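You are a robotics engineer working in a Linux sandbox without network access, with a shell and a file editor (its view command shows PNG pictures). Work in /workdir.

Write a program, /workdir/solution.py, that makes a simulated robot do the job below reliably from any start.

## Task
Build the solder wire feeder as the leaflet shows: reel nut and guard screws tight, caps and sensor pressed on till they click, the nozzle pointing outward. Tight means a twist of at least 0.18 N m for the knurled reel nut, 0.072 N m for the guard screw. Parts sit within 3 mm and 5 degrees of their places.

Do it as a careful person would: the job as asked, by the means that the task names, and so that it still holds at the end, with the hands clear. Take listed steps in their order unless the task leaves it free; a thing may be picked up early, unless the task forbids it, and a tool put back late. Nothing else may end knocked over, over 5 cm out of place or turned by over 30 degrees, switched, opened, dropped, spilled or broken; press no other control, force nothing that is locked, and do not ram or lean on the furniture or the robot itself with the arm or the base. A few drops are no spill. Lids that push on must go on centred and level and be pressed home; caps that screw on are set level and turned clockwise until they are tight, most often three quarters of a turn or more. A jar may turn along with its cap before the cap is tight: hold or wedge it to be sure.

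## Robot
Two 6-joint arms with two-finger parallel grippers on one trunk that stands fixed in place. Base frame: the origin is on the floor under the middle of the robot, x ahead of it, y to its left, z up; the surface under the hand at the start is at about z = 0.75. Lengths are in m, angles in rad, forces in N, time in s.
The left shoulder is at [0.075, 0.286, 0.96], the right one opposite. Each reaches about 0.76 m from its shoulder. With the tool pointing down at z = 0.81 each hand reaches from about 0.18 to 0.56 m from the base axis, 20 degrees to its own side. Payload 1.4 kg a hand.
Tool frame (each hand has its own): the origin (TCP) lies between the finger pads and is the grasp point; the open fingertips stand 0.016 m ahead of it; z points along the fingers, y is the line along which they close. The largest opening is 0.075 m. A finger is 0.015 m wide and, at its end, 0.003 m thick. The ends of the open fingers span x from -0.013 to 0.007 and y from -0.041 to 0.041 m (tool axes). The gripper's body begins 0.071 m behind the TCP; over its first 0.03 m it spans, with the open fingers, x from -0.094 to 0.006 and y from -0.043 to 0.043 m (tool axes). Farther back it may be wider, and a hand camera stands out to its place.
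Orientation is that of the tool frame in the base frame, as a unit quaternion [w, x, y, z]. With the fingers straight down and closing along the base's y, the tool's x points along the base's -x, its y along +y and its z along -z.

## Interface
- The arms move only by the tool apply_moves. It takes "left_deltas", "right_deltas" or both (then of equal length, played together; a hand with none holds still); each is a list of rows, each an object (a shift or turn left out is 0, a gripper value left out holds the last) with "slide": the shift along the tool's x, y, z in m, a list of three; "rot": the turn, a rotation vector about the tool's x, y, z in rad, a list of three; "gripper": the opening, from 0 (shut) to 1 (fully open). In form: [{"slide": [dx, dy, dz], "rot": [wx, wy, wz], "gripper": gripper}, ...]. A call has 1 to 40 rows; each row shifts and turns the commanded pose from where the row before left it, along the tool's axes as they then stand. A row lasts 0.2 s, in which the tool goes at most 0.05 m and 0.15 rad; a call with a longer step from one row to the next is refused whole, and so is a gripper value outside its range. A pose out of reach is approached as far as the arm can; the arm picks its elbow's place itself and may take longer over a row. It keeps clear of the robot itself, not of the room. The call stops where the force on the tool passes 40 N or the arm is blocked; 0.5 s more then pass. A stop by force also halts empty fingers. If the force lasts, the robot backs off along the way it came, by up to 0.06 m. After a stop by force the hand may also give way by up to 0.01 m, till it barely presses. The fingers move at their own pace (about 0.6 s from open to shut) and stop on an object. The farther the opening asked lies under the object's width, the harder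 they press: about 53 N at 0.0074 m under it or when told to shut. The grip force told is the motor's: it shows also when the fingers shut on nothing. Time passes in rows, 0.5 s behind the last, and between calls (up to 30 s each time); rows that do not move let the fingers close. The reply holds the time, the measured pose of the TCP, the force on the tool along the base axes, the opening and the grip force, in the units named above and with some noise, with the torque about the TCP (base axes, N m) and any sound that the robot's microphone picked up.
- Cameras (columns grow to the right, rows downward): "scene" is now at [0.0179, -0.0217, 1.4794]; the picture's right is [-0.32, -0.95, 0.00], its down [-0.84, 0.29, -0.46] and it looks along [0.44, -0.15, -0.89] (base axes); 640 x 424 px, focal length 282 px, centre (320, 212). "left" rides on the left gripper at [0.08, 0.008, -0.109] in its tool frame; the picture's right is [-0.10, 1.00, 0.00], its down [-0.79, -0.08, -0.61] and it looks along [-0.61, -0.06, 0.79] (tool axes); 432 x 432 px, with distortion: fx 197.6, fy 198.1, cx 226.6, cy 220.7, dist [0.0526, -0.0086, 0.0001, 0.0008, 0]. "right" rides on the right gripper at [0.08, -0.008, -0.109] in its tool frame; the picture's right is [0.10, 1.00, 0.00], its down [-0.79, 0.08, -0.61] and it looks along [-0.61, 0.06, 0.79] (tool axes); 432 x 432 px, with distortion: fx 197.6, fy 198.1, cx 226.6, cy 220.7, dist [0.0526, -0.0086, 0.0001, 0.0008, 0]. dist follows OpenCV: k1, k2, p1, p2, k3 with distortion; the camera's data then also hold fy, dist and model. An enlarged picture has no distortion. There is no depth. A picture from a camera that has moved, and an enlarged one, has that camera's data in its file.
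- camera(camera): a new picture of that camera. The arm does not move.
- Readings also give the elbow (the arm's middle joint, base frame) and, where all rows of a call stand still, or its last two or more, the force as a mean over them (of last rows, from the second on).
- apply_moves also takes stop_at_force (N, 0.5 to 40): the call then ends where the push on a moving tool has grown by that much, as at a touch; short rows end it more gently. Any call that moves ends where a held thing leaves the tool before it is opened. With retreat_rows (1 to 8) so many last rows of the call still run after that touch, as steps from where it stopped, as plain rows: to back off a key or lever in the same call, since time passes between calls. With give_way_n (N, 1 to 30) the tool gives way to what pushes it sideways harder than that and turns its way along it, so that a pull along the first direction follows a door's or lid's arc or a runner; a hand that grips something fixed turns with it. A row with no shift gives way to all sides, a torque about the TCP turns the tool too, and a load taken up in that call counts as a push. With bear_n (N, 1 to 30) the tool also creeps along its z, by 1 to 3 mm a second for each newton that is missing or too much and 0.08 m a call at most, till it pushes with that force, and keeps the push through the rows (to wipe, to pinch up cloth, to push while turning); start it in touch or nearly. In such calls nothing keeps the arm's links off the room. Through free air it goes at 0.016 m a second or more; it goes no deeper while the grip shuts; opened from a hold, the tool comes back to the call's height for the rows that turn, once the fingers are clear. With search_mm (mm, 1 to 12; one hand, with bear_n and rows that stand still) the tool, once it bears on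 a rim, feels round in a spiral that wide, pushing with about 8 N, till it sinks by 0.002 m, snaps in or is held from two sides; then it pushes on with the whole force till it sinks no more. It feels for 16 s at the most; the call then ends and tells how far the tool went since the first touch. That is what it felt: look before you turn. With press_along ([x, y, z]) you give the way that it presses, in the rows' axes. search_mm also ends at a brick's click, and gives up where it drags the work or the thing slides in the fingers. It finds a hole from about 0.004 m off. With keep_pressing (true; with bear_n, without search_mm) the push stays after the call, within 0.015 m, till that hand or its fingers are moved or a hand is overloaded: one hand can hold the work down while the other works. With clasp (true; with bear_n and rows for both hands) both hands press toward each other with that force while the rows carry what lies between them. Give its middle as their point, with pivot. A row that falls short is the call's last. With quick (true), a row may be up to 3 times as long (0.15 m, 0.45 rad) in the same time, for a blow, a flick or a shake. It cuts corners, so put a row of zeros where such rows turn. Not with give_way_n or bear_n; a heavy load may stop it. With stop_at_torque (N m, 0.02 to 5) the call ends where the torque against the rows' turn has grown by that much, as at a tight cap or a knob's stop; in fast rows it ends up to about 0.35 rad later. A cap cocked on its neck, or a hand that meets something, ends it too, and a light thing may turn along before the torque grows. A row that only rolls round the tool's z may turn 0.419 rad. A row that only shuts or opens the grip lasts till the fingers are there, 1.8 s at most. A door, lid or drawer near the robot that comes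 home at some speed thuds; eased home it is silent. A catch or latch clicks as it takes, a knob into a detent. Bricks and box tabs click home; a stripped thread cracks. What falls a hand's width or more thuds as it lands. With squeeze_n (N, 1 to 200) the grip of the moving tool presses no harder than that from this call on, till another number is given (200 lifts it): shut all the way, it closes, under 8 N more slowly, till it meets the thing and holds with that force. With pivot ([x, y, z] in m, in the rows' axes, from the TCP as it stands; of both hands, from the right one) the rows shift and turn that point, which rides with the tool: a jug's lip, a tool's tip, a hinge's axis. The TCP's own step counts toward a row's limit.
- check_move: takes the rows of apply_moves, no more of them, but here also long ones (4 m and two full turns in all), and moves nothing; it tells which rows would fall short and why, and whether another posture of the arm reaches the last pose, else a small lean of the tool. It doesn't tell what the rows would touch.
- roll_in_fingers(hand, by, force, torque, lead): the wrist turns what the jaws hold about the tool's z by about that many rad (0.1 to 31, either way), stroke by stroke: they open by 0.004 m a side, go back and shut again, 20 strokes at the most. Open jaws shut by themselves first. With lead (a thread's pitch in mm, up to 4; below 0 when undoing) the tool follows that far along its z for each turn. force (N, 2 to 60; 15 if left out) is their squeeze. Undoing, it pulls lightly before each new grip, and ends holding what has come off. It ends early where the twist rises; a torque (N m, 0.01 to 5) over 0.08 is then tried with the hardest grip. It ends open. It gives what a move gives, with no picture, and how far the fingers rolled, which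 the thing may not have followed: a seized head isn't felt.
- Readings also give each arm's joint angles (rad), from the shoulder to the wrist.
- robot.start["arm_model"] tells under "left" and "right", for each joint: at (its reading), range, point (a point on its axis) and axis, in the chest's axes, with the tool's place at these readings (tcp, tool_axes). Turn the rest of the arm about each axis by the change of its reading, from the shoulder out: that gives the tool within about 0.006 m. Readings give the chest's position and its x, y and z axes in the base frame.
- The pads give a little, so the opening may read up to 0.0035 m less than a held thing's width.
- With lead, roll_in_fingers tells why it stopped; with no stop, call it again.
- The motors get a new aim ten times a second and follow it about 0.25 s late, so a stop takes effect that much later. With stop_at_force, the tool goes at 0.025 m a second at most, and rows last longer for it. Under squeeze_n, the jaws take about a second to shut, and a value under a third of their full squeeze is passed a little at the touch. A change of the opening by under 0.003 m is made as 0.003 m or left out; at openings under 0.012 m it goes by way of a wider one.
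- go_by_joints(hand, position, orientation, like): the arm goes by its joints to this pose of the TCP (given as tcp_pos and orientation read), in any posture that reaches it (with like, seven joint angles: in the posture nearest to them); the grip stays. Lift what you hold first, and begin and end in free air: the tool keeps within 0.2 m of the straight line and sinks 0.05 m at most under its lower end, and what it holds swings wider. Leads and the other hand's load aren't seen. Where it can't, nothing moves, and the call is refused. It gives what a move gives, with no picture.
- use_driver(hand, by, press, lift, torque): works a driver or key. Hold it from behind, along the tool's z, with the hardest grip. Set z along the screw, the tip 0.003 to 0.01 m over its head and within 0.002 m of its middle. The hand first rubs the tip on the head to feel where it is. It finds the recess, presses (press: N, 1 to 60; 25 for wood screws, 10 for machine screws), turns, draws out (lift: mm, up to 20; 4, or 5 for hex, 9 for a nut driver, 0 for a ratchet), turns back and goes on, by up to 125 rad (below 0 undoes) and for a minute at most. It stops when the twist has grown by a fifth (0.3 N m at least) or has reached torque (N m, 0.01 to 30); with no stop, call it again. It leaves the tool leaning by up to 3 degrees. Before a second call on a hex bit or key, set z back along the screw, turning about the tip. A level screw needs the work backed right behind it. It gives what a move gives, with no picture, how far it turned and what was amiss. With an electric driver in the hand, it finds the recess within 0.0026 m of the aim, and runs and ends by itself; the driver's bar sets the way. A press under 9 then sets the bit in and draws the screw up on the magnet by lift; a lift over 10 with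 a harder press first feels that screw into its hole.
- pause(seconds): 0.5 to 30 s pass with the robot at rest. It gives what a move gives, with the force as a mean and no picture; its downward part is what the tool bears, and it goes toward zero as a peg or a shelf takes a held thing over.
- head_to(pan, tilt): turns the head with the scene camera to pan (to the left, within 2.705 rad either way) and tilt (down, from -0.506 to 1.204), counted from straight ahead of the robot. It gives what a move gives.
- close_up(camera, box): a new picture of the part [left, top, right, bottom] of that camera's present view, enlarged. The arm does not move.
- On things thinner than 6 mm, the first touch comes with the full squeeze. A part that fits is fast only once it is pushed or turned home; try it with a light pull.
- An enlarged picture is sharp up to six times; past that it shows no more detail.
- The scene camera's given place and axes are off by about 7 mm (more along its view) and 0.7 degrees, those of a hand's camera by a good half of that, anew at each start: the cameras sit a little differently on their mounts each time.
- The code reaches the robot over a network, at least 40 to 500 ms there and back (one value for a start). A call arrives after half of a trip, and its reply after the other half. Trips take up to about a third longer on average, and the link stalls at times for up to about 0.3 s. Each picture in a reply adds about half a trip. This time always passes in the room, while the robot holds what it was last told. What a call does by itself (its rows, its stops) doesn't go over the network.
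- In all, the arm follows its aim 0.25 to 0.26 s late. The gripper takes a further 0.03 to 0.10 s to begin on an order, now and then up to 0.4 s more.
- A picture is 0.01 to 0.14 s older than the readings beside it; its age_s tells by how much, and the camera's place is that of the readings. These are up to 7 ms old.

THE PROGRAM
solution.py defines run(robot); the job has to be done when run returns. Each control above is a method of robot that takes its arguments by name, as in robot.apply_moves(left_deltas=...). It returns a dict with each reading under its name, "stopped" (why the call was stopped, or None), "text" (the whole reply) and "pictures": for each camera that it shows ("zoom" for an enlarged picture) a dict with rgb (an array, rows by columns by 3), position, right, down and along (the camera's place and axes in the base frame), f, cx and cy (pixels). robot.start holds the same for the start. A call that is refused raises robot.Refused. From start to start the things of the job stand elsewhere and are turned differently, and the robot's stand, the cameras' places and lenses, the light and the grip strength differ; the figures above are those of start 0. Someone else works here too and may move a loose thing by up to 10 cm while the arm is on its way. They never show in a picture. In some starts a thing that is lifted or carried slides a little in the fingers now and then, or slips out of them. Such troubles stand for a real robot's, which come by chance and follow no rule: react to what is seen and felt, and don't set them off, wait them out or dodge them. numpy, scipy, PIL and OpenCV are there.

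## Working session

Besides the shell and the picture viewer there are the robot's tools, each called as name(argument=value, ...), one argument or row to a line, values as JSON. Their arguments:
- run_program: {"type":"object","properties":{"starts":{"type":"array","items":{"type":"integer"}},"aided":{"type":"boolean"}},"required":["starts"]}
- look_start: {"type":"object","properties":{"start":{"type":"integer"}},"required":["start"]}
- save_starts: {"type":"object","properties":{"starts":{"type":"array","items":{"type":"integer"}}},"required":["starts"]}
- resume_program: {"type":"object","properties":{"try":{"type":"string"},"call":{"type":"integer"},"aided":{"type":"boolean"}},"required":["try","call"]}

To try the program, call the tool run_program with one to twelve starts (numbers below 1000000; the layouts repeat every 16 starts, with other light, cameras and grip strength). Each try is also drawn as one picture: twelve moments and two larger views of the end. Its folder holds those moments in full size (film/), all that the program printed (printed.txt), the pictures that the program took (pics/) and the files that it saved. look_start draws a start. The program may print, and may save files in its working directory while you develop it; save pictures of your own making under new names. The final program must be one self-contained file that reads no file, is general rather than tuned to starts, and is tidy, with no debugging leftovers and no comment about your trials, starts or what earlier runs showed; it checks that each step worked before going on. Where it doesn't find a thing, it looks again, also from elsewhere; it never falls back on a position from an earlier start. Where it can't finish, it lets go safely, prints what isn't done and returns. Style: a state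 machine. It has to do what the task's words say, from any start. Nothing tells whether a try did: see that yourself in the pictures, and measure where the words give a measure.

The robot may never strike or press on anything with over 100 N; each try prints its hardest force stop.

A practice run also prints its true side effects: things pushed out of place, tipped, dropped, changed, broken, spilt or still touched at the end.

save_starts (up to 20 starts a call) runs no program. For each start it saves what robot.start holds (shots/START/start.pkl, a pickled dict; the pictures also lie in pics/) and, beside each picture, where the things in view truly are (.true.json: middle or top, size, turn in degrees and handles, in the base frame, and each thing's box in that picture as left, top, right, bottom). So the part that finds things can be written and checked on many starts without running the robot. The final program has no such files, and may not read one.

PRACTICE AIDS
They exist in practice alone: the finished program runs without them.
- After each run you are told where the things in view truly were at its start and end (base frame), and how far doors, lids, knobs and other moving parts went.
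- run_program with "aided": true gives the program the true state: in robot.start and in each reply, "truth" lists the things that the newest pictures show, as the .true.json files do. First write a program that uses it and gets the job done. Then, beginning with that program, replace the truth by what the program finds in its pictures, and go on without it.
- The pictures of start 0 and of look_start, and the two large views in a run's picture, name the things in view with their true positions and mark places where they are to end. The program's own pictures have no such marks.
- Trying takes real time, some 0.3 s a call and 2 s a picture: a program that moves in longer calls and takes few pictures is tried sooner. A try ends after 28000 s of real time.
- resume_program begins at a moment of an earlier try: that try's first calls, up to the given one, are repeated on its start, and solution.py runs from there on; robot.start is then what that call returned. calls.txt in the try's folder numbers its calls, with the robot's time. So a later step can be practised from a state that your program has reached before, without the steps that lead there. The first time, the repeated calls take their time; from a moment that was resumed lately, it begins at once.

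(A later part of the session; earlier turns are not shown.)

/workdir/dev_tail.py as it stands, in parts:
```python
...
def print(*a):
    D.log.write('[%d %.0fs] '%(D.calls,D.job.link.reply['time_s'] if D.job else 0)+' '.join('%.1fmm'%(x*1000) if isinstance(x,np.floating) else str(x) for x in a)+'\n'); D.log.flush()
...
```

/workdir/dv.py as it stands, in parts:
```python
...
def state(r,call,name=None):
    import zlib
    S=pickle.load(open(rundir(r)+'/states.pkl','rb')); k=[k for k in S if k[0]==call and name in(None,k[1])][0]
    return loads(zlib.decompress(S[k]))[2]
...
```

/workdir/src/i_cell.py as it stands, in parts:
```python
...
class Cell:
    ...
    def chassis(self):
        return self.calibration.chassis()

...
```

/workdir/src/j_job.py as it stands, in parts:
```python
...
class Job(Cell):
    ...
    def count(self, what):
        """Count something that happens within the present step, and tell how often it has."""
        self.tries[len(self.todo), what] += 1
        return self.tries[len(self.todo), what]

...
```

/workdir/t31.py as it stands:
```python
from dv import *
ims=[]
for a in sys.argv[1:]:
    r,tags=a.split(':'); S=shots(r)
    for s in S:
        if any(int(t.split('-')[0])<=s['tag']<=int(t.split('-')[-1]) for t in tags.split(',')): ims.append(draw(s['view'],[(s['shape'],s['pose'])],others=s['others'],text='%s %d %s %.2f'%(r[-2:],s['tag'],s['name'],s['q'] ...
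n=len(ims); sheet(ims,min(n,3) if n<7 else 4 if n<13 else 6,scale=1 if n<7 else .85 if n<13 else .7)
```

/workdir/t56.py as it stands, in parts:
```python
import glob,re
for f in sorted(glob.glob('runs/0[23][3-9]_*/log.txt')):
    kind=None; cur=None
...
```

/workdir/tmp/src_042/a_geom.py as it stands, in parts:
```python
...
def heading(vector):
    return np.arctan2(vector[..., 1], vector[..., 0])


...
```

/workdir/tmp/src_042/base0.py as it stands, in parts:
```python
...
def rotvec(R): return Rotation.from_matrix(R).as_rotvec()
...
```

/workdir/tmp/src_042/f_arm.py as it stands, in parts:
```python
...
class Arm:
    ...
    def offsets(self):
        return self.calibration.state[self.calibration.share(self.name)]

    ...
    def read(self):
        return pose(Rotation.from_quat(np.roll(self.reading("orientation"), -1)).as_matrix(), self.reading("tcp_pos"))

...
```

```bash
cd /workdir; for s in 102 97 99; do echo "== $s"; python lg.py 042_start$s | cut -c1-420; done; echo == 95;  python lg.py 042_start95 | cut -c1-300 | head -30
```

```text
== 102
 SURVEY@6 S
29 53s pinch roller 0.6 r20>20 I
52 126s drive roller 0.4 r10>10 I
73 163s roller cap 0.8 r28>28 I snap18
98 211s roller cap 0.6 r10>10 I snap18
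124 257s sensor 4.3 r44>-30 stage [370 -30]
140 295s sensor 0.6 r20>20 I snap18
161 333s inlet guide 2.5 r40>40 I
179 369s nozzle 2.9 l44>44 I
199 412s guard 0.5 r10>10 I
221 459s guard screw 3.9 r20>20 stage [376.1 -193.2]
239 503s guard screw 1.1 r-30>49 lying0.43@246 P[-0.2 0 -1.3] REPLAN@255 I d1.4 P[-0.2 0 0] REPLAN@270 I d4.0
288 620s guard screw 6.9 r-30>-30 stage [378.6 -262.3] {stopped in row 3 (right hand): the force on the tool passed its limit @291} MISS@291
294 634s guard screw 8.4 r-30>-30 stage [378.6 -262.3] {stopped in row 3 (right hand): the force on the tool passed its limit @297} MISS@297
300 644s guard screw 9.6 r44>44 stage [378.6 -332.3] {stopped in row 2 (right hand): the force on the tool passed its limit @303} MISS@303
306 659s guard screw 9.9 r-30>-30 stage [378.6 -262.3] {stopped in row 3 (right hand): the force on the tool passed its limit @309} MISS@309
312 675s guard screw 10.6 r44>44 stage [436 -65] {stopped in row 24 (right hand): the force on the tool passed its limit@313} MISS@313
316 686s guard screw 11.1 r44>44 stage [378.6 -332.3] {stopped in row 22 (right hand): the force on the tool passed its limit@317} MISS@317
320 696s guard screw 11.4 r-30>-30 stage [378.6 -262.3] {stopped in row 3 (right hand): the force on the tool passed its limit @323} MISS@323
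326 711s guard screw 12.1 r44>44 stage [436 -65] {stopped in row 24 (right hand): the force on the tool passed its limit@327} MISS@327
330 722s guard screw 12.6 r44>44 stage [378.6 -332.3] {stopped in row 3 (right hand): the force on the tool passed its limit @333} MISS@333
336 735s guard screw 12.9 r-30>-30 stage [378.6 -262.3] {stopped in row 31 (right hand): the force on the tool passed its limit@337} MISS@337
340 748s guard screw 13.6 r44>44 stage [436 -65] {stopped in row 24 (right hand): the force on the tool passed its limit@341} MISS@341
344 759s guard screw 14.1 r44>44 stage [378.6 -332.3] {stopped in row 3 (right hand): the force on the tool passed its limit @347} MISS@347
350 772s guard screw 14.4 r-30>-30 stage [378.6 -262.3] {stopped in row 3 (right hand): the force on the tool passed its limit @353} MISS@353
356 788s guard screw 15.1 r44>44 stage [436 -65] {stopped in row 24 (right hand): the force on the tool passed its limit@357} MISS@357
360 799s guard screw 15.6 r44>44 stage [378.6 -332.3] {stopped in row 22 (right hand): the force on the tool passed its limit@361} MISS@361
364 809s guard screw 15.9 r-30>-30 stage [378.6 -262.3] {stopped in row 4 (right hand): the force on the tool passed its limit @367} MISS@367
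370 825s guard screw 16.6 r44>44 stage [436 -65] {stopped in row 24 (right hand): the force on the tool passed its limit@371} MISS@371
374 835s guard screw 17.1 r44>44 stage [378.6 -332.3] {stopped in row 3 (right hand): the force on the tool passed its limit @377} MISS@377
380 849s guard screw 17.4 r-30>-30 stage [378.6 -262.3] {stopped in row 3 (right hand): the force on the tool passed its limit @383} MISS@383
386 864s guard screw 18.1 r44>44 stage [436 -65] {stopped in row 24 (right hand): the force on the tool passed its limit@387} MISS@387
390 875s guard screw 18.6 r44>44 stage [378.6 -332.3] {stopped in row 22 (right hand): the force on the tool passed its limit@391} MISS@391
394 886s guard screw 18.9 r-30>-30 stage [378.6 -262.3] {stopped in row 4 (right hand): the force on the tool passed its limit @397} MISS@397
400 901s guard screw 19.6 r44>44 stage [436 -65] {stopped in row 24 (right hand): the force on the tool passed its limit@401} MISS@401
404 912s guard screw 20.1 r44>44 stage [378.6 -332.3] TROUBLE the guard screw can't be picked up GIVE_UP@404
404 912s FASTEN right 140 35 (16 strokes 2224) {stopped in row 23 (right hand): the held thing left the tool@497} (1 strokes 2258) {stopped in row 8 (right hand): the held thing left the tool@502} (2 strokes 2306) seat0.42/-5.9
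517 1264s FASTEN right 140 35 (2 strokes 31)
536 1311s brake disc 1.9 r40>40 I
558 1360s reel 1.3 r35>35 I
580 1410s collar 1.9 r35>35 I
607 1469s reel nut 2.2 r35>35 I pull13.1
630 1532s FASTEN right 120 44 (19 strokes 2085) The feeder is built.
== 97
 SURVEY@6 S
29 44s pinch roller 0.5 r20>20 I
52 113s drive roller 0.2 r10>10 I
75 151s roller cap 1.0 r28>28 I snap18
99 193s roller cap 2.5 r44>44 I snap18
125 234s sensor 6.8 l0>0 stage [404.5 210.5]
144 272s sensor 4.1 l-30>47 stage [380 -70]
162 305s sensor 0.2 r0>0 lying0.00@165 lying0.00@165 lying0.00@165 lying0.00@165 lying0.00@167 lying0.00@167 lying0.00@167 lying0.00@167 DOUBT@167 SURVEY@167 S
178 340s sensor 0.3 r0>0 I snap18
199 407s inlet guide 1.9 r28>28 I
219 439s nozzle 4.4 r35>35 stage [422 -508.7]
234 471s nozzle 0.2 r0>0 I
252 505s guard 0.2 r0>0 I
272 543s guard screw 1.2 r-30>49 P[1.2 0.4 -3.5] I d2.9
305 604s guard screw 2.3 r-10>69 lying0.35@314 P[1.1 0 0.2] REPLAN@324 I d3.7
340 677s FASTEN right 200 10 (17 strokes 2223)
436 994s FASTEN right 200 0 (12 strokes 2206)
504 1232s brake disc 2.0 r44>44 I
527 1279s reel 4.2 l44>44 stage [490 50] held0.57@539
544 1316s reel 1.0 r28>28 I
566 1361s collar 0.4 r0>0 lying0.16@568 I
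592 1413s reel nut 0.1 r0>0 I pull18.6
617 1471s FASTEN right 200 0 (12 strokes 2186) The feeder is built.
== 99
 SURVEY@6 S
29 55s pinch roller 7.9 r20>0 SNATCH 12 lying0.22@32 lying0.18@32
34 102s pinch roller 7.6 r15>0 SNATCH 6 lying0.39@36 lying0.31@36 SET_ASIDE@44
51 144s pinch roller 0.1 r0>0 I
74 183s drive roller 0.3 r0>0 I
97 235s roller cap 0.2 r10>10 I snap18
123 293s roller cap 0.2 r0>0 I snap18 seat0.63/-0.6
147 340s sensor 4.2 l40>-30 stage [280 50]
166 388s sensor 0.3 r0>0 I snap18
188 431s inlet guide 2.2 l40>40 I
211 484s nozzle 3.7 l0>0 stage [288 118.7]
226 518s nozzle 1.0 r20>20 I
246 562s guard 0.4 r0>0 I
269 617s guard screw 1.8 r-10>69 lying0.38@277 P[2.1 -0.2 -0.4] I d3.3
302 688s guard screw 1.7 l-10>69 lying0.38@305 lying0.57@310 lying0.28@310 P[3.1 1 -8.9] REPLAN@319 REPLAN@323 SET_ASIDE@323
330 768s guard screw 1.6 l-10>69 lying0.38@337 P[1.1 0.2 -0.9] I d0.7 P[0.1 0 -0.2] I d4.8
372 852s FASTEN right 200 0 (13 strokes 2269)
443 1158s FASTEN right 200 10 (13 strokes 2365)
514 1456s brake disc 0.2 r0>0 I
538 1512s reel 0.9 r20>20 I
557 1557s collar 0.3 r0>0 I
582 1613s reel nut 0.0 r0>0 I pull21.6
609 1682s FASTEN right 200 0 (13 strokes 2205) The feeder is built.
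== 95
 SURVEY@6 NOCHASSIS@31 NOCHASSIS@33 S
35 61s pinch roller 0.1 r0>0 lying0.00@38 lying0.00@38 lying0.00@40 lying0.00@40 DOUBT@40 SURVEY@40 S
51 110s pinch roller 0.1 r0>0 lying0.00@53 lying0.00@53 lying0.00@55 lying0.00@55 DOUBT@55 SURVEY@55 S
66 155s pinch roller 0.1 r0>0 lying0.00@68 lying0.00@68 lying0.00@70 lying0.00@70 DOUBT@70 SURVEY@70 ['pinch roller'] S lying0.03@83 lying0.08@83 S
83 236s pinch roller 0.1 r0>0 NOCHASSIS@97 NOCHASSIS@98 SURVEY@98 S REPLAN@109 NOCHASSIS@112 REPLAN@113 I I REPLAN@132 I I I I I SET_ASIDE@174 SET_ASIDE@178
185 424s pinch roller 0.1 r0>0 MISS@190
193 437s pinch roller 0.2 r10>10 I I I I I I I SET_ASIDE@259 SET_ASIDE@263
270 567s pinch roller 0.2 r10>10 I I I I I I
335 670s drive roller 0.4 r10>10 lying0.00@337 lying0.00@337 lying0.01@339 lying0.02@339 DOUBT@339 SURVEY@339 S
350 686s drive roller 0.2 r0>0 lying0.00@352 lying0.00@352 lying0.00@354 lying0.01@354 DOUBT@354 SURVEY@354 S
365 735s drive roller 0.2 r0>0 lying0.00@367 lying0.00@367 lying0.01@369 lying0.02@369 DOUBT@369 SURVEY@369 ['drive roller'] S S
382 819s drive roller 0.1 r0>0 NOCHASSIS@396 NOCHASSIS@397 SURVEY@397 S REPLAN@408 NOCHASSIS@411 NOCHASSIS@412 SURVEY@412 S REPLAN@423 NOCHASSIS@426 NOCHASSIS@427 SURVEY@427 S REPLAN@438 NOCHASSIS@441 NOCHASSIS@442 SURVEY@442 S REPLAN@453 NOCHASSIS@456 NOCHASSIS@457 SURVEY@457 S REPLAN@468 NOCHASSIS
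479 1093s roller cap 1.3 r-10>-10 lying0.07@484 lying0.15@484 lying0.07@484 lying0.02@488 lying0.00@488 lying0.02@488 DOUBT@488 SURVEY@488 S
499 1122s roller cap 0.4 r0>0 lying0.00@501 lying0.00@501 lying0.00@501 lying0.01@503 lying0.01@503 lying0.01@503 DOUBT@503 SURVEY@503 S
514 1178s roller cap 1.1 r0>0 {stopped in row 18 (right hand): the force on the tool passed its limit@515} MISS@515
518 1219s roller cap 1.4 l20>20 REPLAN@534 I I snap24 seat0.53/1.5
561 1291s roller cap 2.6 r0>0 lying0.13@567 lying0.20@567 lying0.12@567 lying0.04@571 lying0.00@571 lying0.00@571 DOUBT@571 SURVEY@571 ['roller cap'] S S
584 1366s roller cap 0.6 r20>20 MISS@594
597 1387s roller cap 0.9 r20>20 lying0.10@601 lying0.09@601 lying0.07@601
603 1400s roller cap 0.8 r20>20 MISS@608
611 1416s roller cap 0.6 r19>20 lying0.11@614 lying0.00@614 lying0.07@614
616 1427s roller cap 0.9 r19>20 lying0.16@618 lying0.11@618 lying0.11@618 NOCHASSIS@631 NOCHASSIS@632 SURVEY@632 S REPLAN@643 NOCHASSIS@646 NOCHASSIS@647 SURVEY@647 S REPLAN@658 NOCHASSIS@661 NOCHASSIS@662 SURVEY@662 S REPLAN@673 NOCHASSIS@676 NOCHASSIS@677 SURVEY@677 S REPLAN@688 NOCHASSIS@691 NOCH
744 1803s sensor 7.1 l-10>-10 stage [315.5 109.5]
762 1843s sensor 4.2 r44>-30 stage [320 -480] lying0.39@765 lying0.18@765 lying0.35@765 lying0.16@765
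767 1865s sensor 4.2 r44>-30 stage [320 -480] lying0.40@769 lying0.22@769 lying0.29@769 lying0.19@769
783 1908s sensor 0.1 r0>0 NOCHASSIS@792 NOCHASSIS@793 SURVEY@793 S REPLAN@804 NOCHASSIS@807 NOCHASSIS@808 SURVEY@808 S REPLAN@819 NOCHASSIS@822 NOCHASSIS@823 SURVEY@823 S REPLAN@834 NOCHASSIS@837 NOCHASSIS@838 SURVEY@838 S REPLAN@849 NOCHASSIS@852 NOCHASSIS@853 SURVEY@853 S REPLAN@864 NOCHASSIS@867 
920 2338s inlet guide 1.0 l20>20 lying0.24@923 lying0.08@923 lying0.18@923 lying0.18@923
925 2356s inlet guide 1.0 l20>20 MISS@930
933 2372s inlet guide 1.1 l20>20 NOCHASSIS@943 REPLAN@944 REPLAN@947 I I seat0.67/2.7
969 2433s nozzle 0.3 r-10>-10 lying0.50@972 lying0.22@972 lying0.12@972 lying0.04@972 lying0.00@972 lying0.23@972 lying0.50@972
```

```bash
cd /workdir && export OMP_NUM_THREADS=1; python lg.py 042_start95 0 41 | cut -c1-150; python t31.py 042_start95:17-40; cp tmp/a.png tmp/b.png; python - <<'EOF'
from dv import *
for r,c in (('042_start102',288),('041_start86',29),('042_start95',35),('041_start79',31)):
    j=state(r,c); print(r,'stand',None if j.stand is None else (j.stand[:3,3]*1000,degrees(heading(j.stand[:,0]))),'chassis',j.chassis[:3,3]*1000,degrees(heading(j.chassis[:,0])),'fix',j.scene_fix[:3,3]*1000,degrees(rotvec(j.scene_fix)))
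    for a in j.arms: print('  ',a.name,degrees(a.offsets[:6]),a.offsets[6:9]*1000,degrees(a.offsets[9:]),a.mount[:3,3]*1000)
EOF
```

```text
0 BEGIN 
6 SURVEY 
16 CALIBRATE 
18 chassis right 0.91 2245 [-5.6 11.9 -2.9] [-0.3 2.6 2.3]
20 chassis right 0.98 2187 [5.8 1.3 1] [0.4 0.4 0.3]
22 chassis right 0.89 2346 [1.1 0.3 -0.7] [-0.1 0 -0.2]
27 chassis left 0.57 2393 [-17.3 1.6 -12.1] [-3.2 -7.9 0.9]
29 chassis left 0.90 2243 [1.7 2.4 28.1] [0 6.7 1.8]
31 chassis NOT SEEN 0.48 2230
33 chassis NOT SEEN 0.54 2321
35 chassis left 0.57 1833 [-14.9 -12.5 -1] [2.4 1.6 0.5]
35 cpu 10s
35 TAKE_STOCK 
35 cpu 60s
35 stock 14 missing []
35 SEARCH 
35 stock 14 missing []
35 PICK pinch roller [353.5 -259.9 739.3] cost 0.1 right tilt 0>0 mount
38 lying pinch roller 0.00 [5.9 6.6 0] [0 0 -0]
38 lying pinch roller 0.00 [3.9 4.6 0] [0 0 121.3]
38 INSPECT 
40 lying pinch roller 0.00 [16.1 7.3 0.1] [0 0 0]
40 lying pinch roller 0.00 [18.9 13.1 0.2] [0 0 -138.6]
40 DOUBT 
40 SURVEY 

042_start102 stand (array([ 642. , -426.8,  729.5]), np.float64(0.24986955609132536)) chassis [ 566.7 -224.7  749.4] 125.05455080721683 fix [ 32.6 -40.4 -19. ] [-1.8 -0.3  0.5]
   right [ 0.2  0.   0.4 -2.   0.3  1.5] [-3.4  0.3 -1.7] [-0.1  0.1  0.1] [  81.7   -6.8 -110.4]
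   left [-0.2  0.   0.1 -0.8  0.4  1.7] [-0.6  0.2  0.8] [-0.1 -0.1 -0.1] [  86.3    8.4 -106.1]
041_start86 stand (array([ 619.8, -419.9,  749.6]), np.float64(0.057914158702931574)) chassis [ 565.8 -226.2  750.1] 124.72041194937069 fix [15.1  4.8  3.1] [ 0.2 -0.1 -0.5]
   right [-0.  -0.2  0.2 -1.5  0.2  1.8] [-3.1  0.1 -0.9] [ 0.1 -0.   0.1] [  83.5   -5.  -108.2]
   left [-0.2 -0.  -0.3 -0.6  0.1  1.3] [-1.2  0.8  2.2] [-0.2 -0.2 -0.1] [  82.6    9.1 -110.8]
042_start95 stand (array([ 538.9, -298.3,  737. ]), np.float64(0.22089279957402147)) chassis [426.2 -61.2 739.9] -89.86605579627201 fix [-38.7 -15.1  -1.7] [0.3 0.4 1.1]
   right [-0.6  0.2  0.9 -3.2  1.3  1.2] [-1.5  0.6  3.1] [-0.2 -0.   0.1] [  77.1   -3.2 -102.7]
   left [ 3.5  4.  -2.2  2.3  1.3  3. ] [-16.    0.6  -7.1] [-0.5  1.1 -0.2] [  73.3    8.6 -102.4]
041_start79 stand (array([ 569.9, -262.1,  745.4]), np.float64(0.6224774402415318)) chassis [455.4 -26.3 749. ] -89.39651639449251 fix [19.3 12.6 11.2] [ 0.5 -0.2  0.9]
   right [ 1.8 -0.4  0.3 -1.8  1.4  2.2] [-2.2 -0.4  0.9] [ 0.2 -0.1  0.1] [  81.4   -8.6 -113.5]
   left [-1.1  0.8  0.   1.8  1.6 -1.1] [-2.1 -1.5  0.1] [0.3 0.2 0.1] [  82.6    8.5 -117.1]
```

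View /workdir/tmp/b.png

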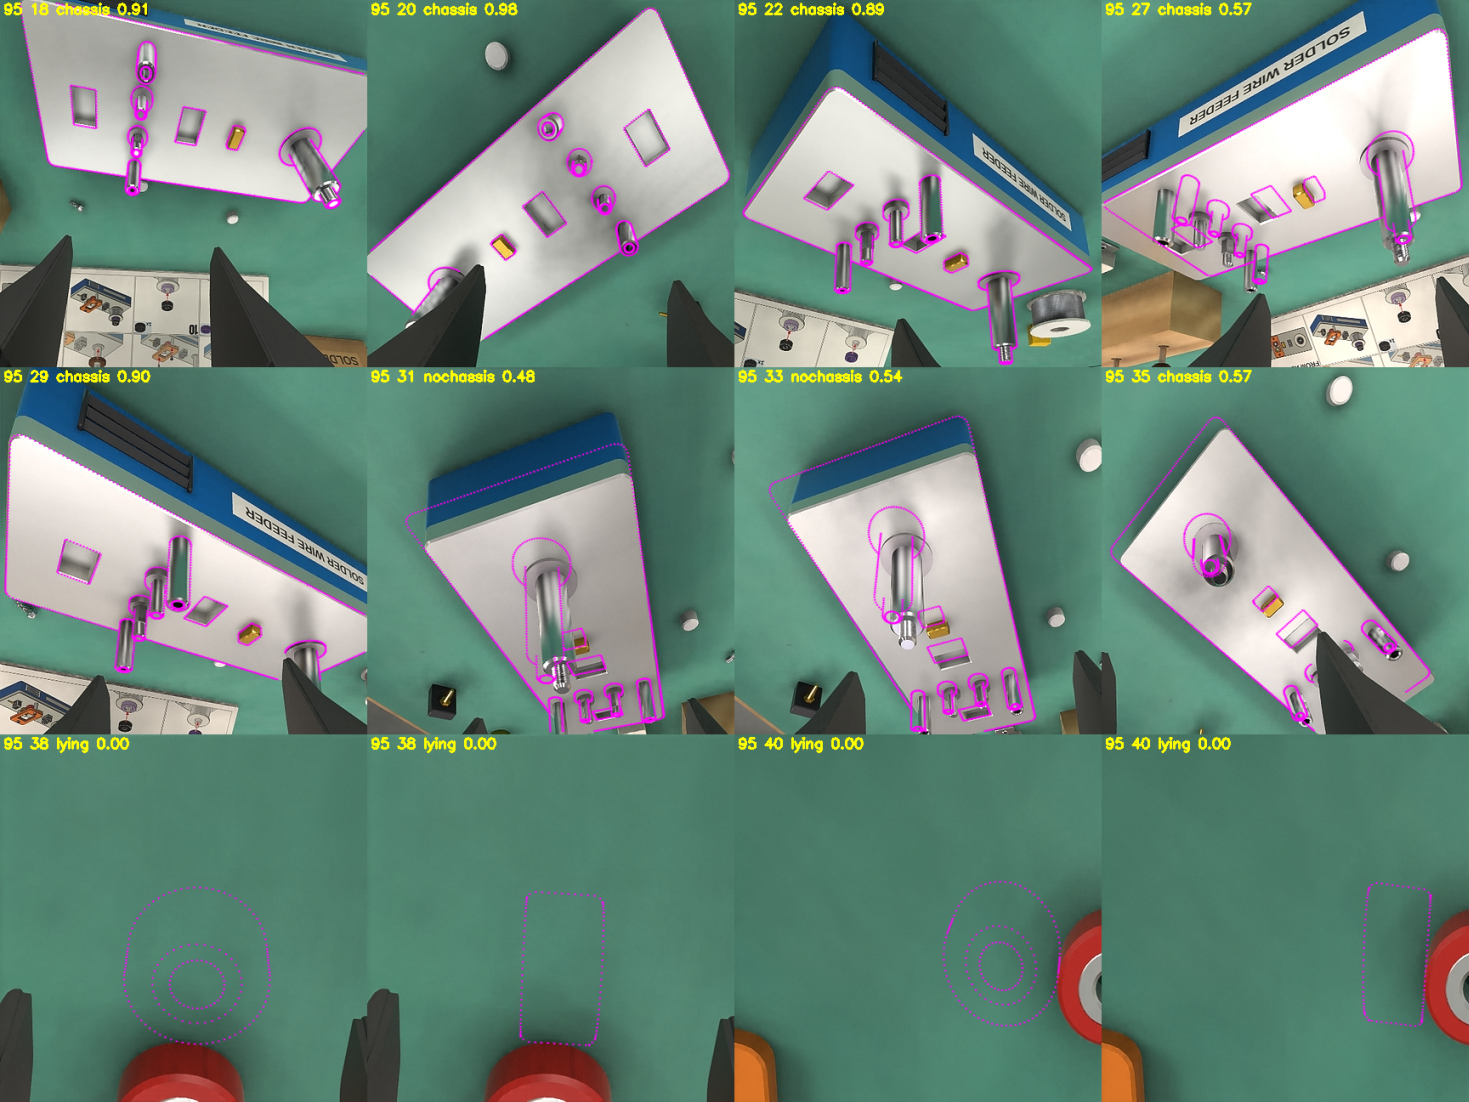

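```bash
cd /workdir && export OMP_NUM_THREADS=1; ls runs/042_start102/pics | head -24 | tr '\n' ' '; cat > t65.py <<'EOF'
from dv import *
import re
Q=[];Qc=[]
for d in sorted(glob.glob('runs/0[234]*')):
    if not os.path.exists(d+'/states.pkl') or d<'runs/023': continue
    L=open(d+'/log.txt').read()
    if 'CALIBRATE' not in L or 'TAKE_STOCK' not in L: continue
    cal=L[L.index('CALIBRATE'):L.index('TAKE_STOCK')]
    q=re.findall(r'chassis (?:\w+|NOT SEEN) (\d\.\d\d)',cal)
    rest=[float(x) for x in re.findall(r'chassis (?:right|left) (\d\.\d\d)',L[L.index('TAKE_STOCK'):])]
    if 'start95' not in d: Q+=rest
    S=pickle.load(open(d+'/states.pkl','rb')); k=[k for k in S if k[1] in('choose','search')][0]
    try: j=state(d[5:],*k)
    except Exception as e: print(d,e); continue
    print(d[5:],' '.join(x[2:] for x in q),'| stand z %.0f tilt %.1f'%((j.stand[2,3]-j.level)*1000,degrees(np.arccos(j.stand[2,2]))) if j.stand is not None else None,'rel',(inv(j.chassis)@j.stand)[:2,3]*1000,'lay',int(d.split('start')[1])%16,'fix',degrees(rotvec(j.scene_fix)),'NS',L.count('NOT SEEN'))
print(np.percentile(Q,[0,1,2,5,10,25,50]).round(2).tolist(),len(Q))
EOF
python t65.py
```

```text
000_left.json 000_left.png 000_right.json 000_right.png 000_scene.json 000_scene.png 003_zoom.json 003_zoom.png 004_zoom.json 004_zoom.png 005_zoom.json 005_zoom.png 007_zoom.json 007_zoom.png 008_scene.json 008_scene.png 009_zoom.json 009_zoom.png 010_zoom.json 010_zoom.png 011_zoom.json 011_zoom.png 012_zoom.json 012_zoom.png 023_start49 91 91 92 92 87 91 | stand z -4 tilt 0.7 rel [-208.  -235.8] lay 1 fix [ 0.4 -0.   0.1] NS 0
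023_start50 86 94 90 94 91 90 | stand z -2 tilt 0.3 rel [181.8  99.1] lay 2 fix [0.  0.6 0.6] NS 0
023_start58 84 89 88 90 80 86 | stand z 1 tilt 0.5 rel [ -53.3 -192.9] lay 10 fix [-0.6  0.  -0.2] NS 0
023_start60 94 92 91 54 51 91 91 90 | stand z -2 tilt 0.6 rel [-206.2  123.3] lay 12 fix [-0.2  0.1  0.6] NS 3
024_start48 92 92 91 92 91 90 | stand z -4 tilt 0.3 rel [ -87.3 -260. ] lay 0 fix [-0.  -0.1  1.9] NS 0
024_start51 87 86 92 91 93 88 | stand z -1 tilt 0.6 rel [  72.5 -175.1] lay 3 fix [0.1 0.3 2. ] NS 2
024_start52 92 95 84 89 92 83 | stand z -3 tilt 0.5 rel [209.5 121.2] lay 4 fix [-0.1  0.3  0.1] NS 0
024_start53 80 87 88 89 90 88 | stand z -1 tilt 0.7 rel [  27.5 -143.4] lay 5 fix [-0.4  0.4 -0.6] NS 2
033_start64 90 92 87 94 93 94 | stand z -2 tilt 0.0 rel [ -87.7 -260.5] lay 0 fix [0.  0.1 1.1] NS 0
033_start67 89 87 91 89 81 84 | stand z -1 tilt 0.8 rel [  72.1 -175.1] lay 3 fix [0.2 0.9 2. ] NS 0
033_start68 91 95 87 90 89 88 | stand z -4 tilt 0.7 rel [209.6 121.2] lay 4 fix [ 0.5  0.7 -0.3] NS 0
033_start69 83 83 91 90 87 91 | stand z 0 tilt 0.6 rel [  26.9 -143. ] lay 5 fix [-0.7  1.2 -0.9] NS 0
036_start70 84 88 94 90 92 94 | stand z -2 tilt 0.3 rel [-191.1   65.5] lay 6 fix [0.3 0.5 0.3] NS 0
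036_start71 54 93 94 93 91 90 92 | stand z -1 tilt 0.9 rel [-296.8   95.4] lay 7 fix [ 0.7  0.3 -1. ] NS 1
036_start72 90 91 94 87 88 92 | stand z -1 tilt 0.8 rel [ 187.2 -113.5] lay 8 fix [-0.7  0.3  0.5] NS 0
036_start80 87 90 93 68 90 95 | stand z -1 tilt 0.1 rel [ -87.6 -259.8] lay 0 fix [-0.1  0.2  0.1] NS 0
038_start73 88 87 93 94 84 87 | stand z -1 tilt 0.8 rel [  72.1 -137.5] lay 9 fix [ 0.8  0.2 -0.8] NS 0
038_start75 94 93 86 88 89 83 | stand z -2 tilt 0.3 rel [ 201.8 -105.9] lay 11 fix [-0.3  0.8 -0.5] NS 0
038_start77 91 92 89 88 93 93 | stand z -3 tilt 0.3 rel [188.8 148.2] lay 13 fix [ 0.2 -0.4 -0.3] NS 0
038_start78 90 94 91 87 85 87 | stand z -2 tilt 0.8 rel [-99.9 181.8] lay 14 fix [-0.2  1.1  0.2] NS 0
041_start79 94 91 89 94 94 87 | stand z -4 tilt 0.7 rel [237. 112.] lay 15 fix [ 0.5 -0.2  0.9] NS 0
041_start81 87 90 90 93 91 90 | stand z -3 tilt 0.6 rel [-208.3 -235.8] lay 1 fix [ 0.   0.5 -0.3] NS 0
041_start83 89 84 88 92 89 89 | stand z 0 tilt 0.8 rel [  71.4 -174.9] lay 3 fix [-0.1  0.9  1.4] NS 0
041_start86 90 90 84 84 82 85 | stand z -0 tilt 0.5 rel [-190.   66.] lay 6 fix [ 0.2 -0.1 -0.5] NS 0
042_start102 91 91 84 88 87 74 | stand z -22 tilt 1.0 rel [-210.2   55.1] lay 6 fix [-1.8 -0.3  0.5] NS 0
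042_start95 91 98 89 57 90 48 54 57 | stand z -3 tilt 0.5 rel [237.4 112.1] lay 15 fix [0.3 0.4 1.1] NS 70
042_start97 90 93 94 91 90 88 | stand z -3 tilt 0.6 rel [-207.8 -235.5] lay 1 fix [-0.4  0.7  0.2] NS 0
042_start99 90 90 89 92 88 89 | stand z -0 tilt 0.7 rel [  72.3 -175.2] lay 3 fix [0.1 0.7 1. ] NS 0
[0.51, 0.72, 0.75, 0.77, 0.79, 0.83, 0.87] 1002
```

```bash
cd /workdir && wc -l src/*.py && cat src/i_cell.py
```

```text
    94 src/a_geom.py
   115 src/b_shape.py
    99 src/base0.py
   228 src/c_view.py
   206 src/d_models.py
   271 src/e_find.py
   305 src/f_arm.py
   147 src/g_room.py
   251 src/h_plan.py
   268 src/i_cell.py
   537 src/j_job.py
  2521 total
# ---------------------------------------------------------------- the bench

HEAD = {"pan": -0.2, "tilt": 0.95}
AREA = (0.12, -0.72), (0.92, 0.58)


class Part:
    """A loose part, on the bench or perched on the chassis.

    eye is where it was last seen from, inspector the arm that went out of its way to see it."""

    def __init__(self, kind, frame, perched=False):
        self.kind, self.pose, self.perched = kind, frame, perched
        self.eye = self.inspector = None

    @property
    def middle(self):
        return apply(self.pose, self.kind.shape.middle)

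    def lying(self, level):
        """Its pose, with the bench at that level."""
        return self.pose if self.perched else grounded(self.kind.shape, self.pose, level)


class Cell:
    """The robot and what is known of the bench, with the ways to look and to move about."""

    def __init__(self, robot):
        self.link, self.calibration = Link(robot), Calibration()
        self.arms = [Arm(self.link, name, self.calibration) for name in SIDES]
        self.scene_fix, self.stand, self.bench = np.eye(4), None, None
        self.loose, self.fitted, self.clutter = [], {}, []
        self.random = np.random.default_rng(0)

    @property
    def level(self):
        return self.calibration.level

    @property
    def chassis(self):
        return self.calibration.chassis()

    def assembly(self, but=None):
        """The chassis with the parts on it, but for threaded ones, whose heights change."""
        return CHASSIS.carrying([(step.kind.shape, place) for step, place in self.fitted.items()
                                 if step is not but and not step.pitch])

    def threaded(self, but=None):
        return [(step.kind.shape, self.chassis @ place, MM) for step, place in self.fitted.items()
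                if step is not but and step.pitch]

    def on_bench(self, but=None):
        stand = [] if self.stand is None else [(TOOL_STAND, self.stand, MM)]
        return stand + [(part.kind.shape, part.pose, MM) for part in self.loose if part is not but]

    def things(self, but=None):
        return [(self.assembly(but), self.chassis, MM)] + self.threaded(but) + self.on_bench(but)

    def relief(self, but=None):
        return Relief(self.level, slabs_of(self.things(but) + [(TRUNK, TRUNK_POSE)]) + self.clutter)

    def scene_picture(self):
        """The scene camera's picture, four times enlarged, its middle put together from close-ups."""
        whole = self.link("camera", camera="scene")["pictures"]["scene"]
        rgb = np.float32(cv2.resize(whole["rgb"], None, fx=4, fy=4, interpolation=cv2.INTER_CUBIC))
        for top, left in product((70, 176, 282), (80, 240, 400)):
            tile = self.link("close_up", camera="scene", box=[left, top, left + 160, top + 106])["pictures"]["zoom"]
            patch = rgb[4 * top:4 * top + 424, 4 * left:4 * left + 640]
            dim = (patch.max(2) < 190) & (tile["rgb"].max(2) < 190)
            patch[:] = tile["rgb"] * ((patch[dim].sum() + 1) / (tile["rgb"][dim].sum() + 1))
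        return dict(whole, rgb=rgb, f=4 * whole["f"], cx=4 * whole["cx"], cy=4 * whole["cy"])

    def from_above(self, picture):
        view = View(picture, self.scene_fix @ camera_pose(picture))
        return [view.from_above(*AREA, self.level, step) for step in (3 * MM, 0.8 * MM)]

    def hiding_places(self, view, left):
        """Points on the bench, each with the odds that a part there is missed in this view."""
        x, y = np.meshgrid(*(np.arange(low + 0.01, high - 0.01, 0.01) for low, high in zip(*AREA)))
        points = np.array([point for point in np.c_[x.ravel(), y.ravel(), 0 * x.ravel() + self.level] if within_reach(point)])
        small = np.zeros(left.shape, np.uint8)
        cv2.fillPoly(small, [patch for patch in blobs(left, 6) if np.ptp(patch, axis=0).max() < 130], 1)
        column, row = np.int32(view.pixel(points)).T
        odds = np.select([mask[row, column] for mask in (
            ~view.cover([self.bench]), grown(small, 8), view.mask(self.things(), 8))], [0, 4, 1], 0.05)
        odds *= np.exp(-(norm(points - self.chassis[:3, 3], axis=1) / 0.3) ** 2)
        odds *= Relief(self.level, slabs_of(self.things())).height(points, 1) < self.level + MM
        points[:, 2] = self.relief().height(points, 1) + 2 * MM
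        keep = (odds > 0) & (points[:, 2] < self.level + 0.03)
        return points[keep], odds[keep]

    def park(self, arm):
        if abs(arm.joints - PARKED).max() > 0.1:
            arm.travel(self.relief().route(arm, PARKED, arm.width))

    def go(self, arm, goal, opening=None):
        """Bring a hand to a pose round what is in the way, the other being parked; true if it got there."""
        for other in self.arms:
            if other is not arm:
                self.park(other)
        legs = self.relief().route(arm, arm.nearest(goal), max(arm.width, opening or 0))
        if not arm.travel(legs, opening, 0.8 if arm.holding else 1.0):
            return False
        return gap(arm.tool, goal)[0] < 0.006 or arm.settle(goal, 0.005, 0.005)

    def vantage(self, arm, points, earlier=()):
        """A pose from which a hand's camera sees most of these points, unlike the earlier ones, and which it sees."""
        count, relief = 4000, self.relief()
        tools = pointing(self.random.uniform(-pi, pi, count), self.random.uniform(-0.3, 0.7, count))
        tools[:, :2, 3] = points[:, :2].mean(0) + self.random.normal(0, 0.11, (count, 2))
        tools[:, 2, 3] = points[:, 2].mean() + self.random.uniform(0.09, 0.18, count)
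        cost = strain(arm, tools)
        tools, cost = tools[cost < 1.2], cost[cost < 1.2]
        hand = apply(tools, np.vstack([BODY, fingers(FULLY_OPEN)[::3]]))
        clear = ~relief.hit(hand, 24) & ~relief.hit(limb_points(arm, arm.solve(tools)), 24)
        tools, cost = tools[clear], cost[clear]
        if not len(tools):
            return None, np.zeros(len(points), bool)
        cameras = tools @ arm.mount
        seen = apply(inv(cameras), points)
        flat, distance = seen[..., :2] / seen[..., 2:].clip(1e-3), norm(seen, axis=-1)
        shown = (abs(flat[..., 0]) < 0.85) & (flat[..., 1] > -0.9) & (flat[..., 1] < 0.1)
        rays = unit(cameras[:, None, :3, 3] - points)
        shown &= ~relief.hit(points[:, None] + rays[:, :, None] * np.geomspace(0.006, 0.14, 14)[:, None], 1)
        worth = 4 * (shown / (1 + (distance / 0.3) ** 2)).mean(1) - 0.5 * cost
        if len(earlier):
            worth += 0.6 * norm(arm.solve(tools)[:, None] - earlier, axis=-1).min(1).clip(0, 2) * shown.mean(1)
        return tools[worth.argmax()], shown[worth.argmax()]

    def sight_chassis(self, arm, around, span, but=None):
        """Look at the chassis round these points and learn from it; its pose as seen from here, or None.

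        but is a step whose part may not sit where it should."""
        view, expected, shape = arm.look(around), self.chassis, self.assembly(but)
        others = arm.in_hand() + self.threaded() + self.on_bench()
        if but in self.fitted:
            others.append((but.kind.shape, expected @ self.fitted[but], 2 * MM))
        leeway, fits = (span / 2,) * 3 + (2.5 * span,) * 3, []
        for start in (expected, slide_match(view, shape, expected, others, span)[0]):
            rough = Fit([view], shape, start, leeway, others, reach=np.clip(500 * span, 5, 16))
            fits.append(Fit([view], shape, rough.pose, leeway, others, expected=start, reach=4))
        fit = max(fits, key=lambda one: one.quality)
        if fit.quality < (0.48 if span < 0.01 else 0.55) or fit.length < 250:
            return None
        seen = inv(arm.tool) @ fit.pose
        self.calibration.learn(arm, fit)
        return arm.tool @ seen

    def sight_place(self, arm, step):
        """The chassis as seen round the place of a step, or None."""
        around = apply(step.place(self.chassis, max(step.entry / 2, 0.01)), circle(150, 0, sides=8) * MM)
        sighted = self.sight_chassis(arm, around, 0.008, step)
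        return self.sight_chassis(arm, apply(self.chassis, CHASSIS.cloud), 0.03, step) if sighted is None else sighted

    def sight_part(self, arm, part, span, level, doubt, proof=0.4):
        """Look at a loose part, in whatever rest it lies on about that level; true if that showed it.

        A view that goes against what is known needs a likeness of proof; against an inspection it isn't believed."""
        kind, frame, others = part.kind, part.lying(level), [arm.jaws()] + self.things(part)
        view = arm.look(apply(frame, kind.shape.cloud), span + 2 * MM)
        if part.perched:
            shaken = self.random.normal(0, (0.004,) * 3 + (0.12,) * 3, (60 * (kind is GUARD), 6))
            guesses = [frame @ small_pose(one) for one in shaken] + kind.lying_at((*part.middle[:2], level + DECK * MM))
            score, seen = fit_perched(view, kind, guesses, span, others)
        else:
            score, seen = fit_resting(view, kind, frame, span, others)
            seen = tempered(view.eye, kind.shape, seen, standing(view.eye, kind.shape, seen, level), doubt)
        seen = kind.nearest_turn(seen, frame)
        agrees = np.less(gap(seen, frame), (0.005, 0.3)).all()
        if score < (0.4 if agrees else np.inf if part.inspector is arm else proof):
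            return False
        part.pose, part.eye = seen, view.eye
        return True

    def sight_perch(self, arm, kind, spot):
        """Look for a part of a kind round a spot on the deck; the guard may lean on what stands there."""
        guesses = kind.lying_at(spot)
        if kind is GUARD:
            draws = self.random.uniform((0, -0.3, -0.6, 0.015), (pi, 0.3, 0.6, 0.036), (400, 4))
            guesses += [shift(*spot + height * UP) @ rz(yaw) @ rx(pitch) @ ry(rock) for yaw, pitch, rock, height in draws]
        view = arm.look(circle(2 * kind.shape.radius + 0.08, spot[2] + 0.02, spot, 12))
        view.overlook(arm.in_hand() + self.things())
        score, seen = fit_perched(view, kind, guesses, 0.045, arm.in_hand() + self.things())
        if score > 0.6:
            self.loose.append(Part(kind, seen, perched=True))

    def sight_held(self, arm):
        """Look how the held part sits in the fingers; only a first look tells anything of its distance."""
        shape, expected = arm.holding.shape, arm.tool @ arm.held
        view = arm.look(apply(expected, shape.cloud), 0.011)
        fit = fit_held(view, arm.holding, expected, arm.tool, [arm.jaws()])
        if fit.quality > 0.45:
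            arm.held = inv(arm.tool) @ tempered(view.eye, shape, fit.pose, expected, arm.doubt)
            arm.doubt = 0.0

    def sight_profile(self, arm):
        """Show a held screw to the head from the side, against the bare bench; true if that told how it sits."""
        picture, relief = self.link("camera", camera="scene")["pictures"]["scene"], self.relief()
        whole, tools = View(picture, self.scene_fix @ camera_pose(picture)), []
        for *place, swing in product(np.arange(0.24, 0.34, 0.03), np.arange(-0.25, 0.26, 0.03), (1.05, 1.1, 1.15), (-0.5, 0, 0.5)):
            across = arm.side * unit(whole.eye - place)
            sideways = unit(np.cross(across, (0, arm.side, 0)))
            tools.append(pose(np.c_[sideways, across, np.cross(sideways, across)], place) @ ry(swing))
        tools = np.array(tools)
        pixels = whole.pixel(apply(tools, (0, 0, 0.015)))
        behind = np.stack([whole.on_level(pixels, self.level + height) for height in (0.006, 0.04, 0.08, 0.12)], 1)
        cost = relief.cost(arm, tools, arm.width, 0) + 3 * norm(tools[:, :3, 3] - whole.eye, axis=1)
        cost += 0.1 * norm(arm.solve(tools) - PARKED, axis=1) + np.where(whole.holds(pixels, 55), 0, np.inf)
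        cost += sum(relief.hit(behind, margin) for margin in (6, 12, 24))
        cost += [2 * (cv2.pointPolygonTest(np.float32(self.bench[:, :2]), spot[:2], True) < 0.04) for spot in behind[:, 0]]
        for _ in range(3):
            goal = tools[cost.argmin()]
            cost += 3 * (norm(tools[:, :3, 3] - goal[:3, 3], axis=1) < 0.06)
            if not self.go(arm, goal):
                return False
            u, v = np.int32(whole.pixel(arm.tool[:3, 3])).clip(53, whole.size - 53).tolist()
            picture = self.link("close_up", camera="scene", box=[u - 53, v - 35, u + 53, v + 35])["pictures"]["zoom"]
            seen = fit_profile(View(picture, whole.camera), arm.tool @ arm.held, *arm.jaws()[:2])
            if seen is not None:
                held = inv(arm.tool) @ seen
                arm.held = shift(y=(arm.held - held)[1, 3]) @ held
                return True
        return False

    def sight_fitted(self, arm, step):
        """The chassis as seen from here, and the pose on it of a step's part, or None if that isn't seen in its place."""
        chassis, shape = self.sight_place(arm, step), step.kind.shape
        if chassis is None:
            return None, None
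        place = chassis @ self.fitted[step]
        view = arm.look(apply(place, shape.cloud), 0.012)
        fit = fit_in_place(view, step, place, arm.in_hand() + self.things(step))
        print("   seated %.2f" % fit.quality, delta(fit.pose, place, np.zeros(3), place[:3, :3]))  # DEV
        keep_view("check", view, pose=fit.pose, q=fit.quality, **fit.args)  # DEV
        return chassis, inv(chassis) @ fit.pose if fit.quality > 0.45 else None

    def sight_guard(self, arm, step):
        """The chassis as seen from here, and how far the guard's hole for a screw is off its post: not at all
        if the guard sits true, None if it isn't seen."""
        chassis, guard = self.sight_fitted(arm, GUARD_PLATE)
        if guard is None:
            return chassis, None
        moved, mouth = guard @ inv(self.fitted[GUARD_PLATE]), step.place(np.eye(4), step.entry)[:3, 3]
        off = chassis[:3, :3] @ (apply(moved, mouth) - mouth) * (1, 1, 0)
        print("   mouth", off * 1000)  # DEV
        return chassis, off * (norm(off) > 1.7 * MM or norm(rotvec(moved)[:2]) > 0.07)

    def reach_round(self, arm, part, grip):
        """Lower the open fingers round a part; true if they got there.

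        Beside a low part they feel for the bench first, whose level tells how far off in the view the part lies."""
        cloud, opening = apply(part.pose, part.kind.shape.cloud)[:, 2], arm.width
        tips = apply(part.pose @ grip, fingers(opening, FINGERTIP))[:, 2].min()
        if not arm.settle(shift(z=min(cloud.max() + 4 * MM - tips, PICK_RISE)) @ part.pose @ grip, 1.5 * MM, 3 * MM):
            return False
        if tips - cloud.min() < 4.5 * MM and not part.perched:
            arm.glide(shift(z=6 * MM) @ part.pose @ grip)
            level = arm.touch_down()
            print("touch", level - self.level, level - cloud.min(), arm.reading("ft_force"))  # DEV
            if level - cloud.min() > 0.007:
                return False
            part.pose = standing(part.eye, part.kind.shape, part.pose, level)
            arm.glide(shift(z=2.5 * MM) @ arm.tool)
            if part.kind is SCREW:
                before = part.pose
                self.sight_part(arm, part, 0.006, level, 0.5 * MM, proof=0.58)
                return gap(before, part.pose)[1] < 0.4 and arm.settle(part.pose @ grip, 0.6 * MM, MM, 4)
        return arm.settle(part.pose @ grip, 1.3 * MM, MM)
```

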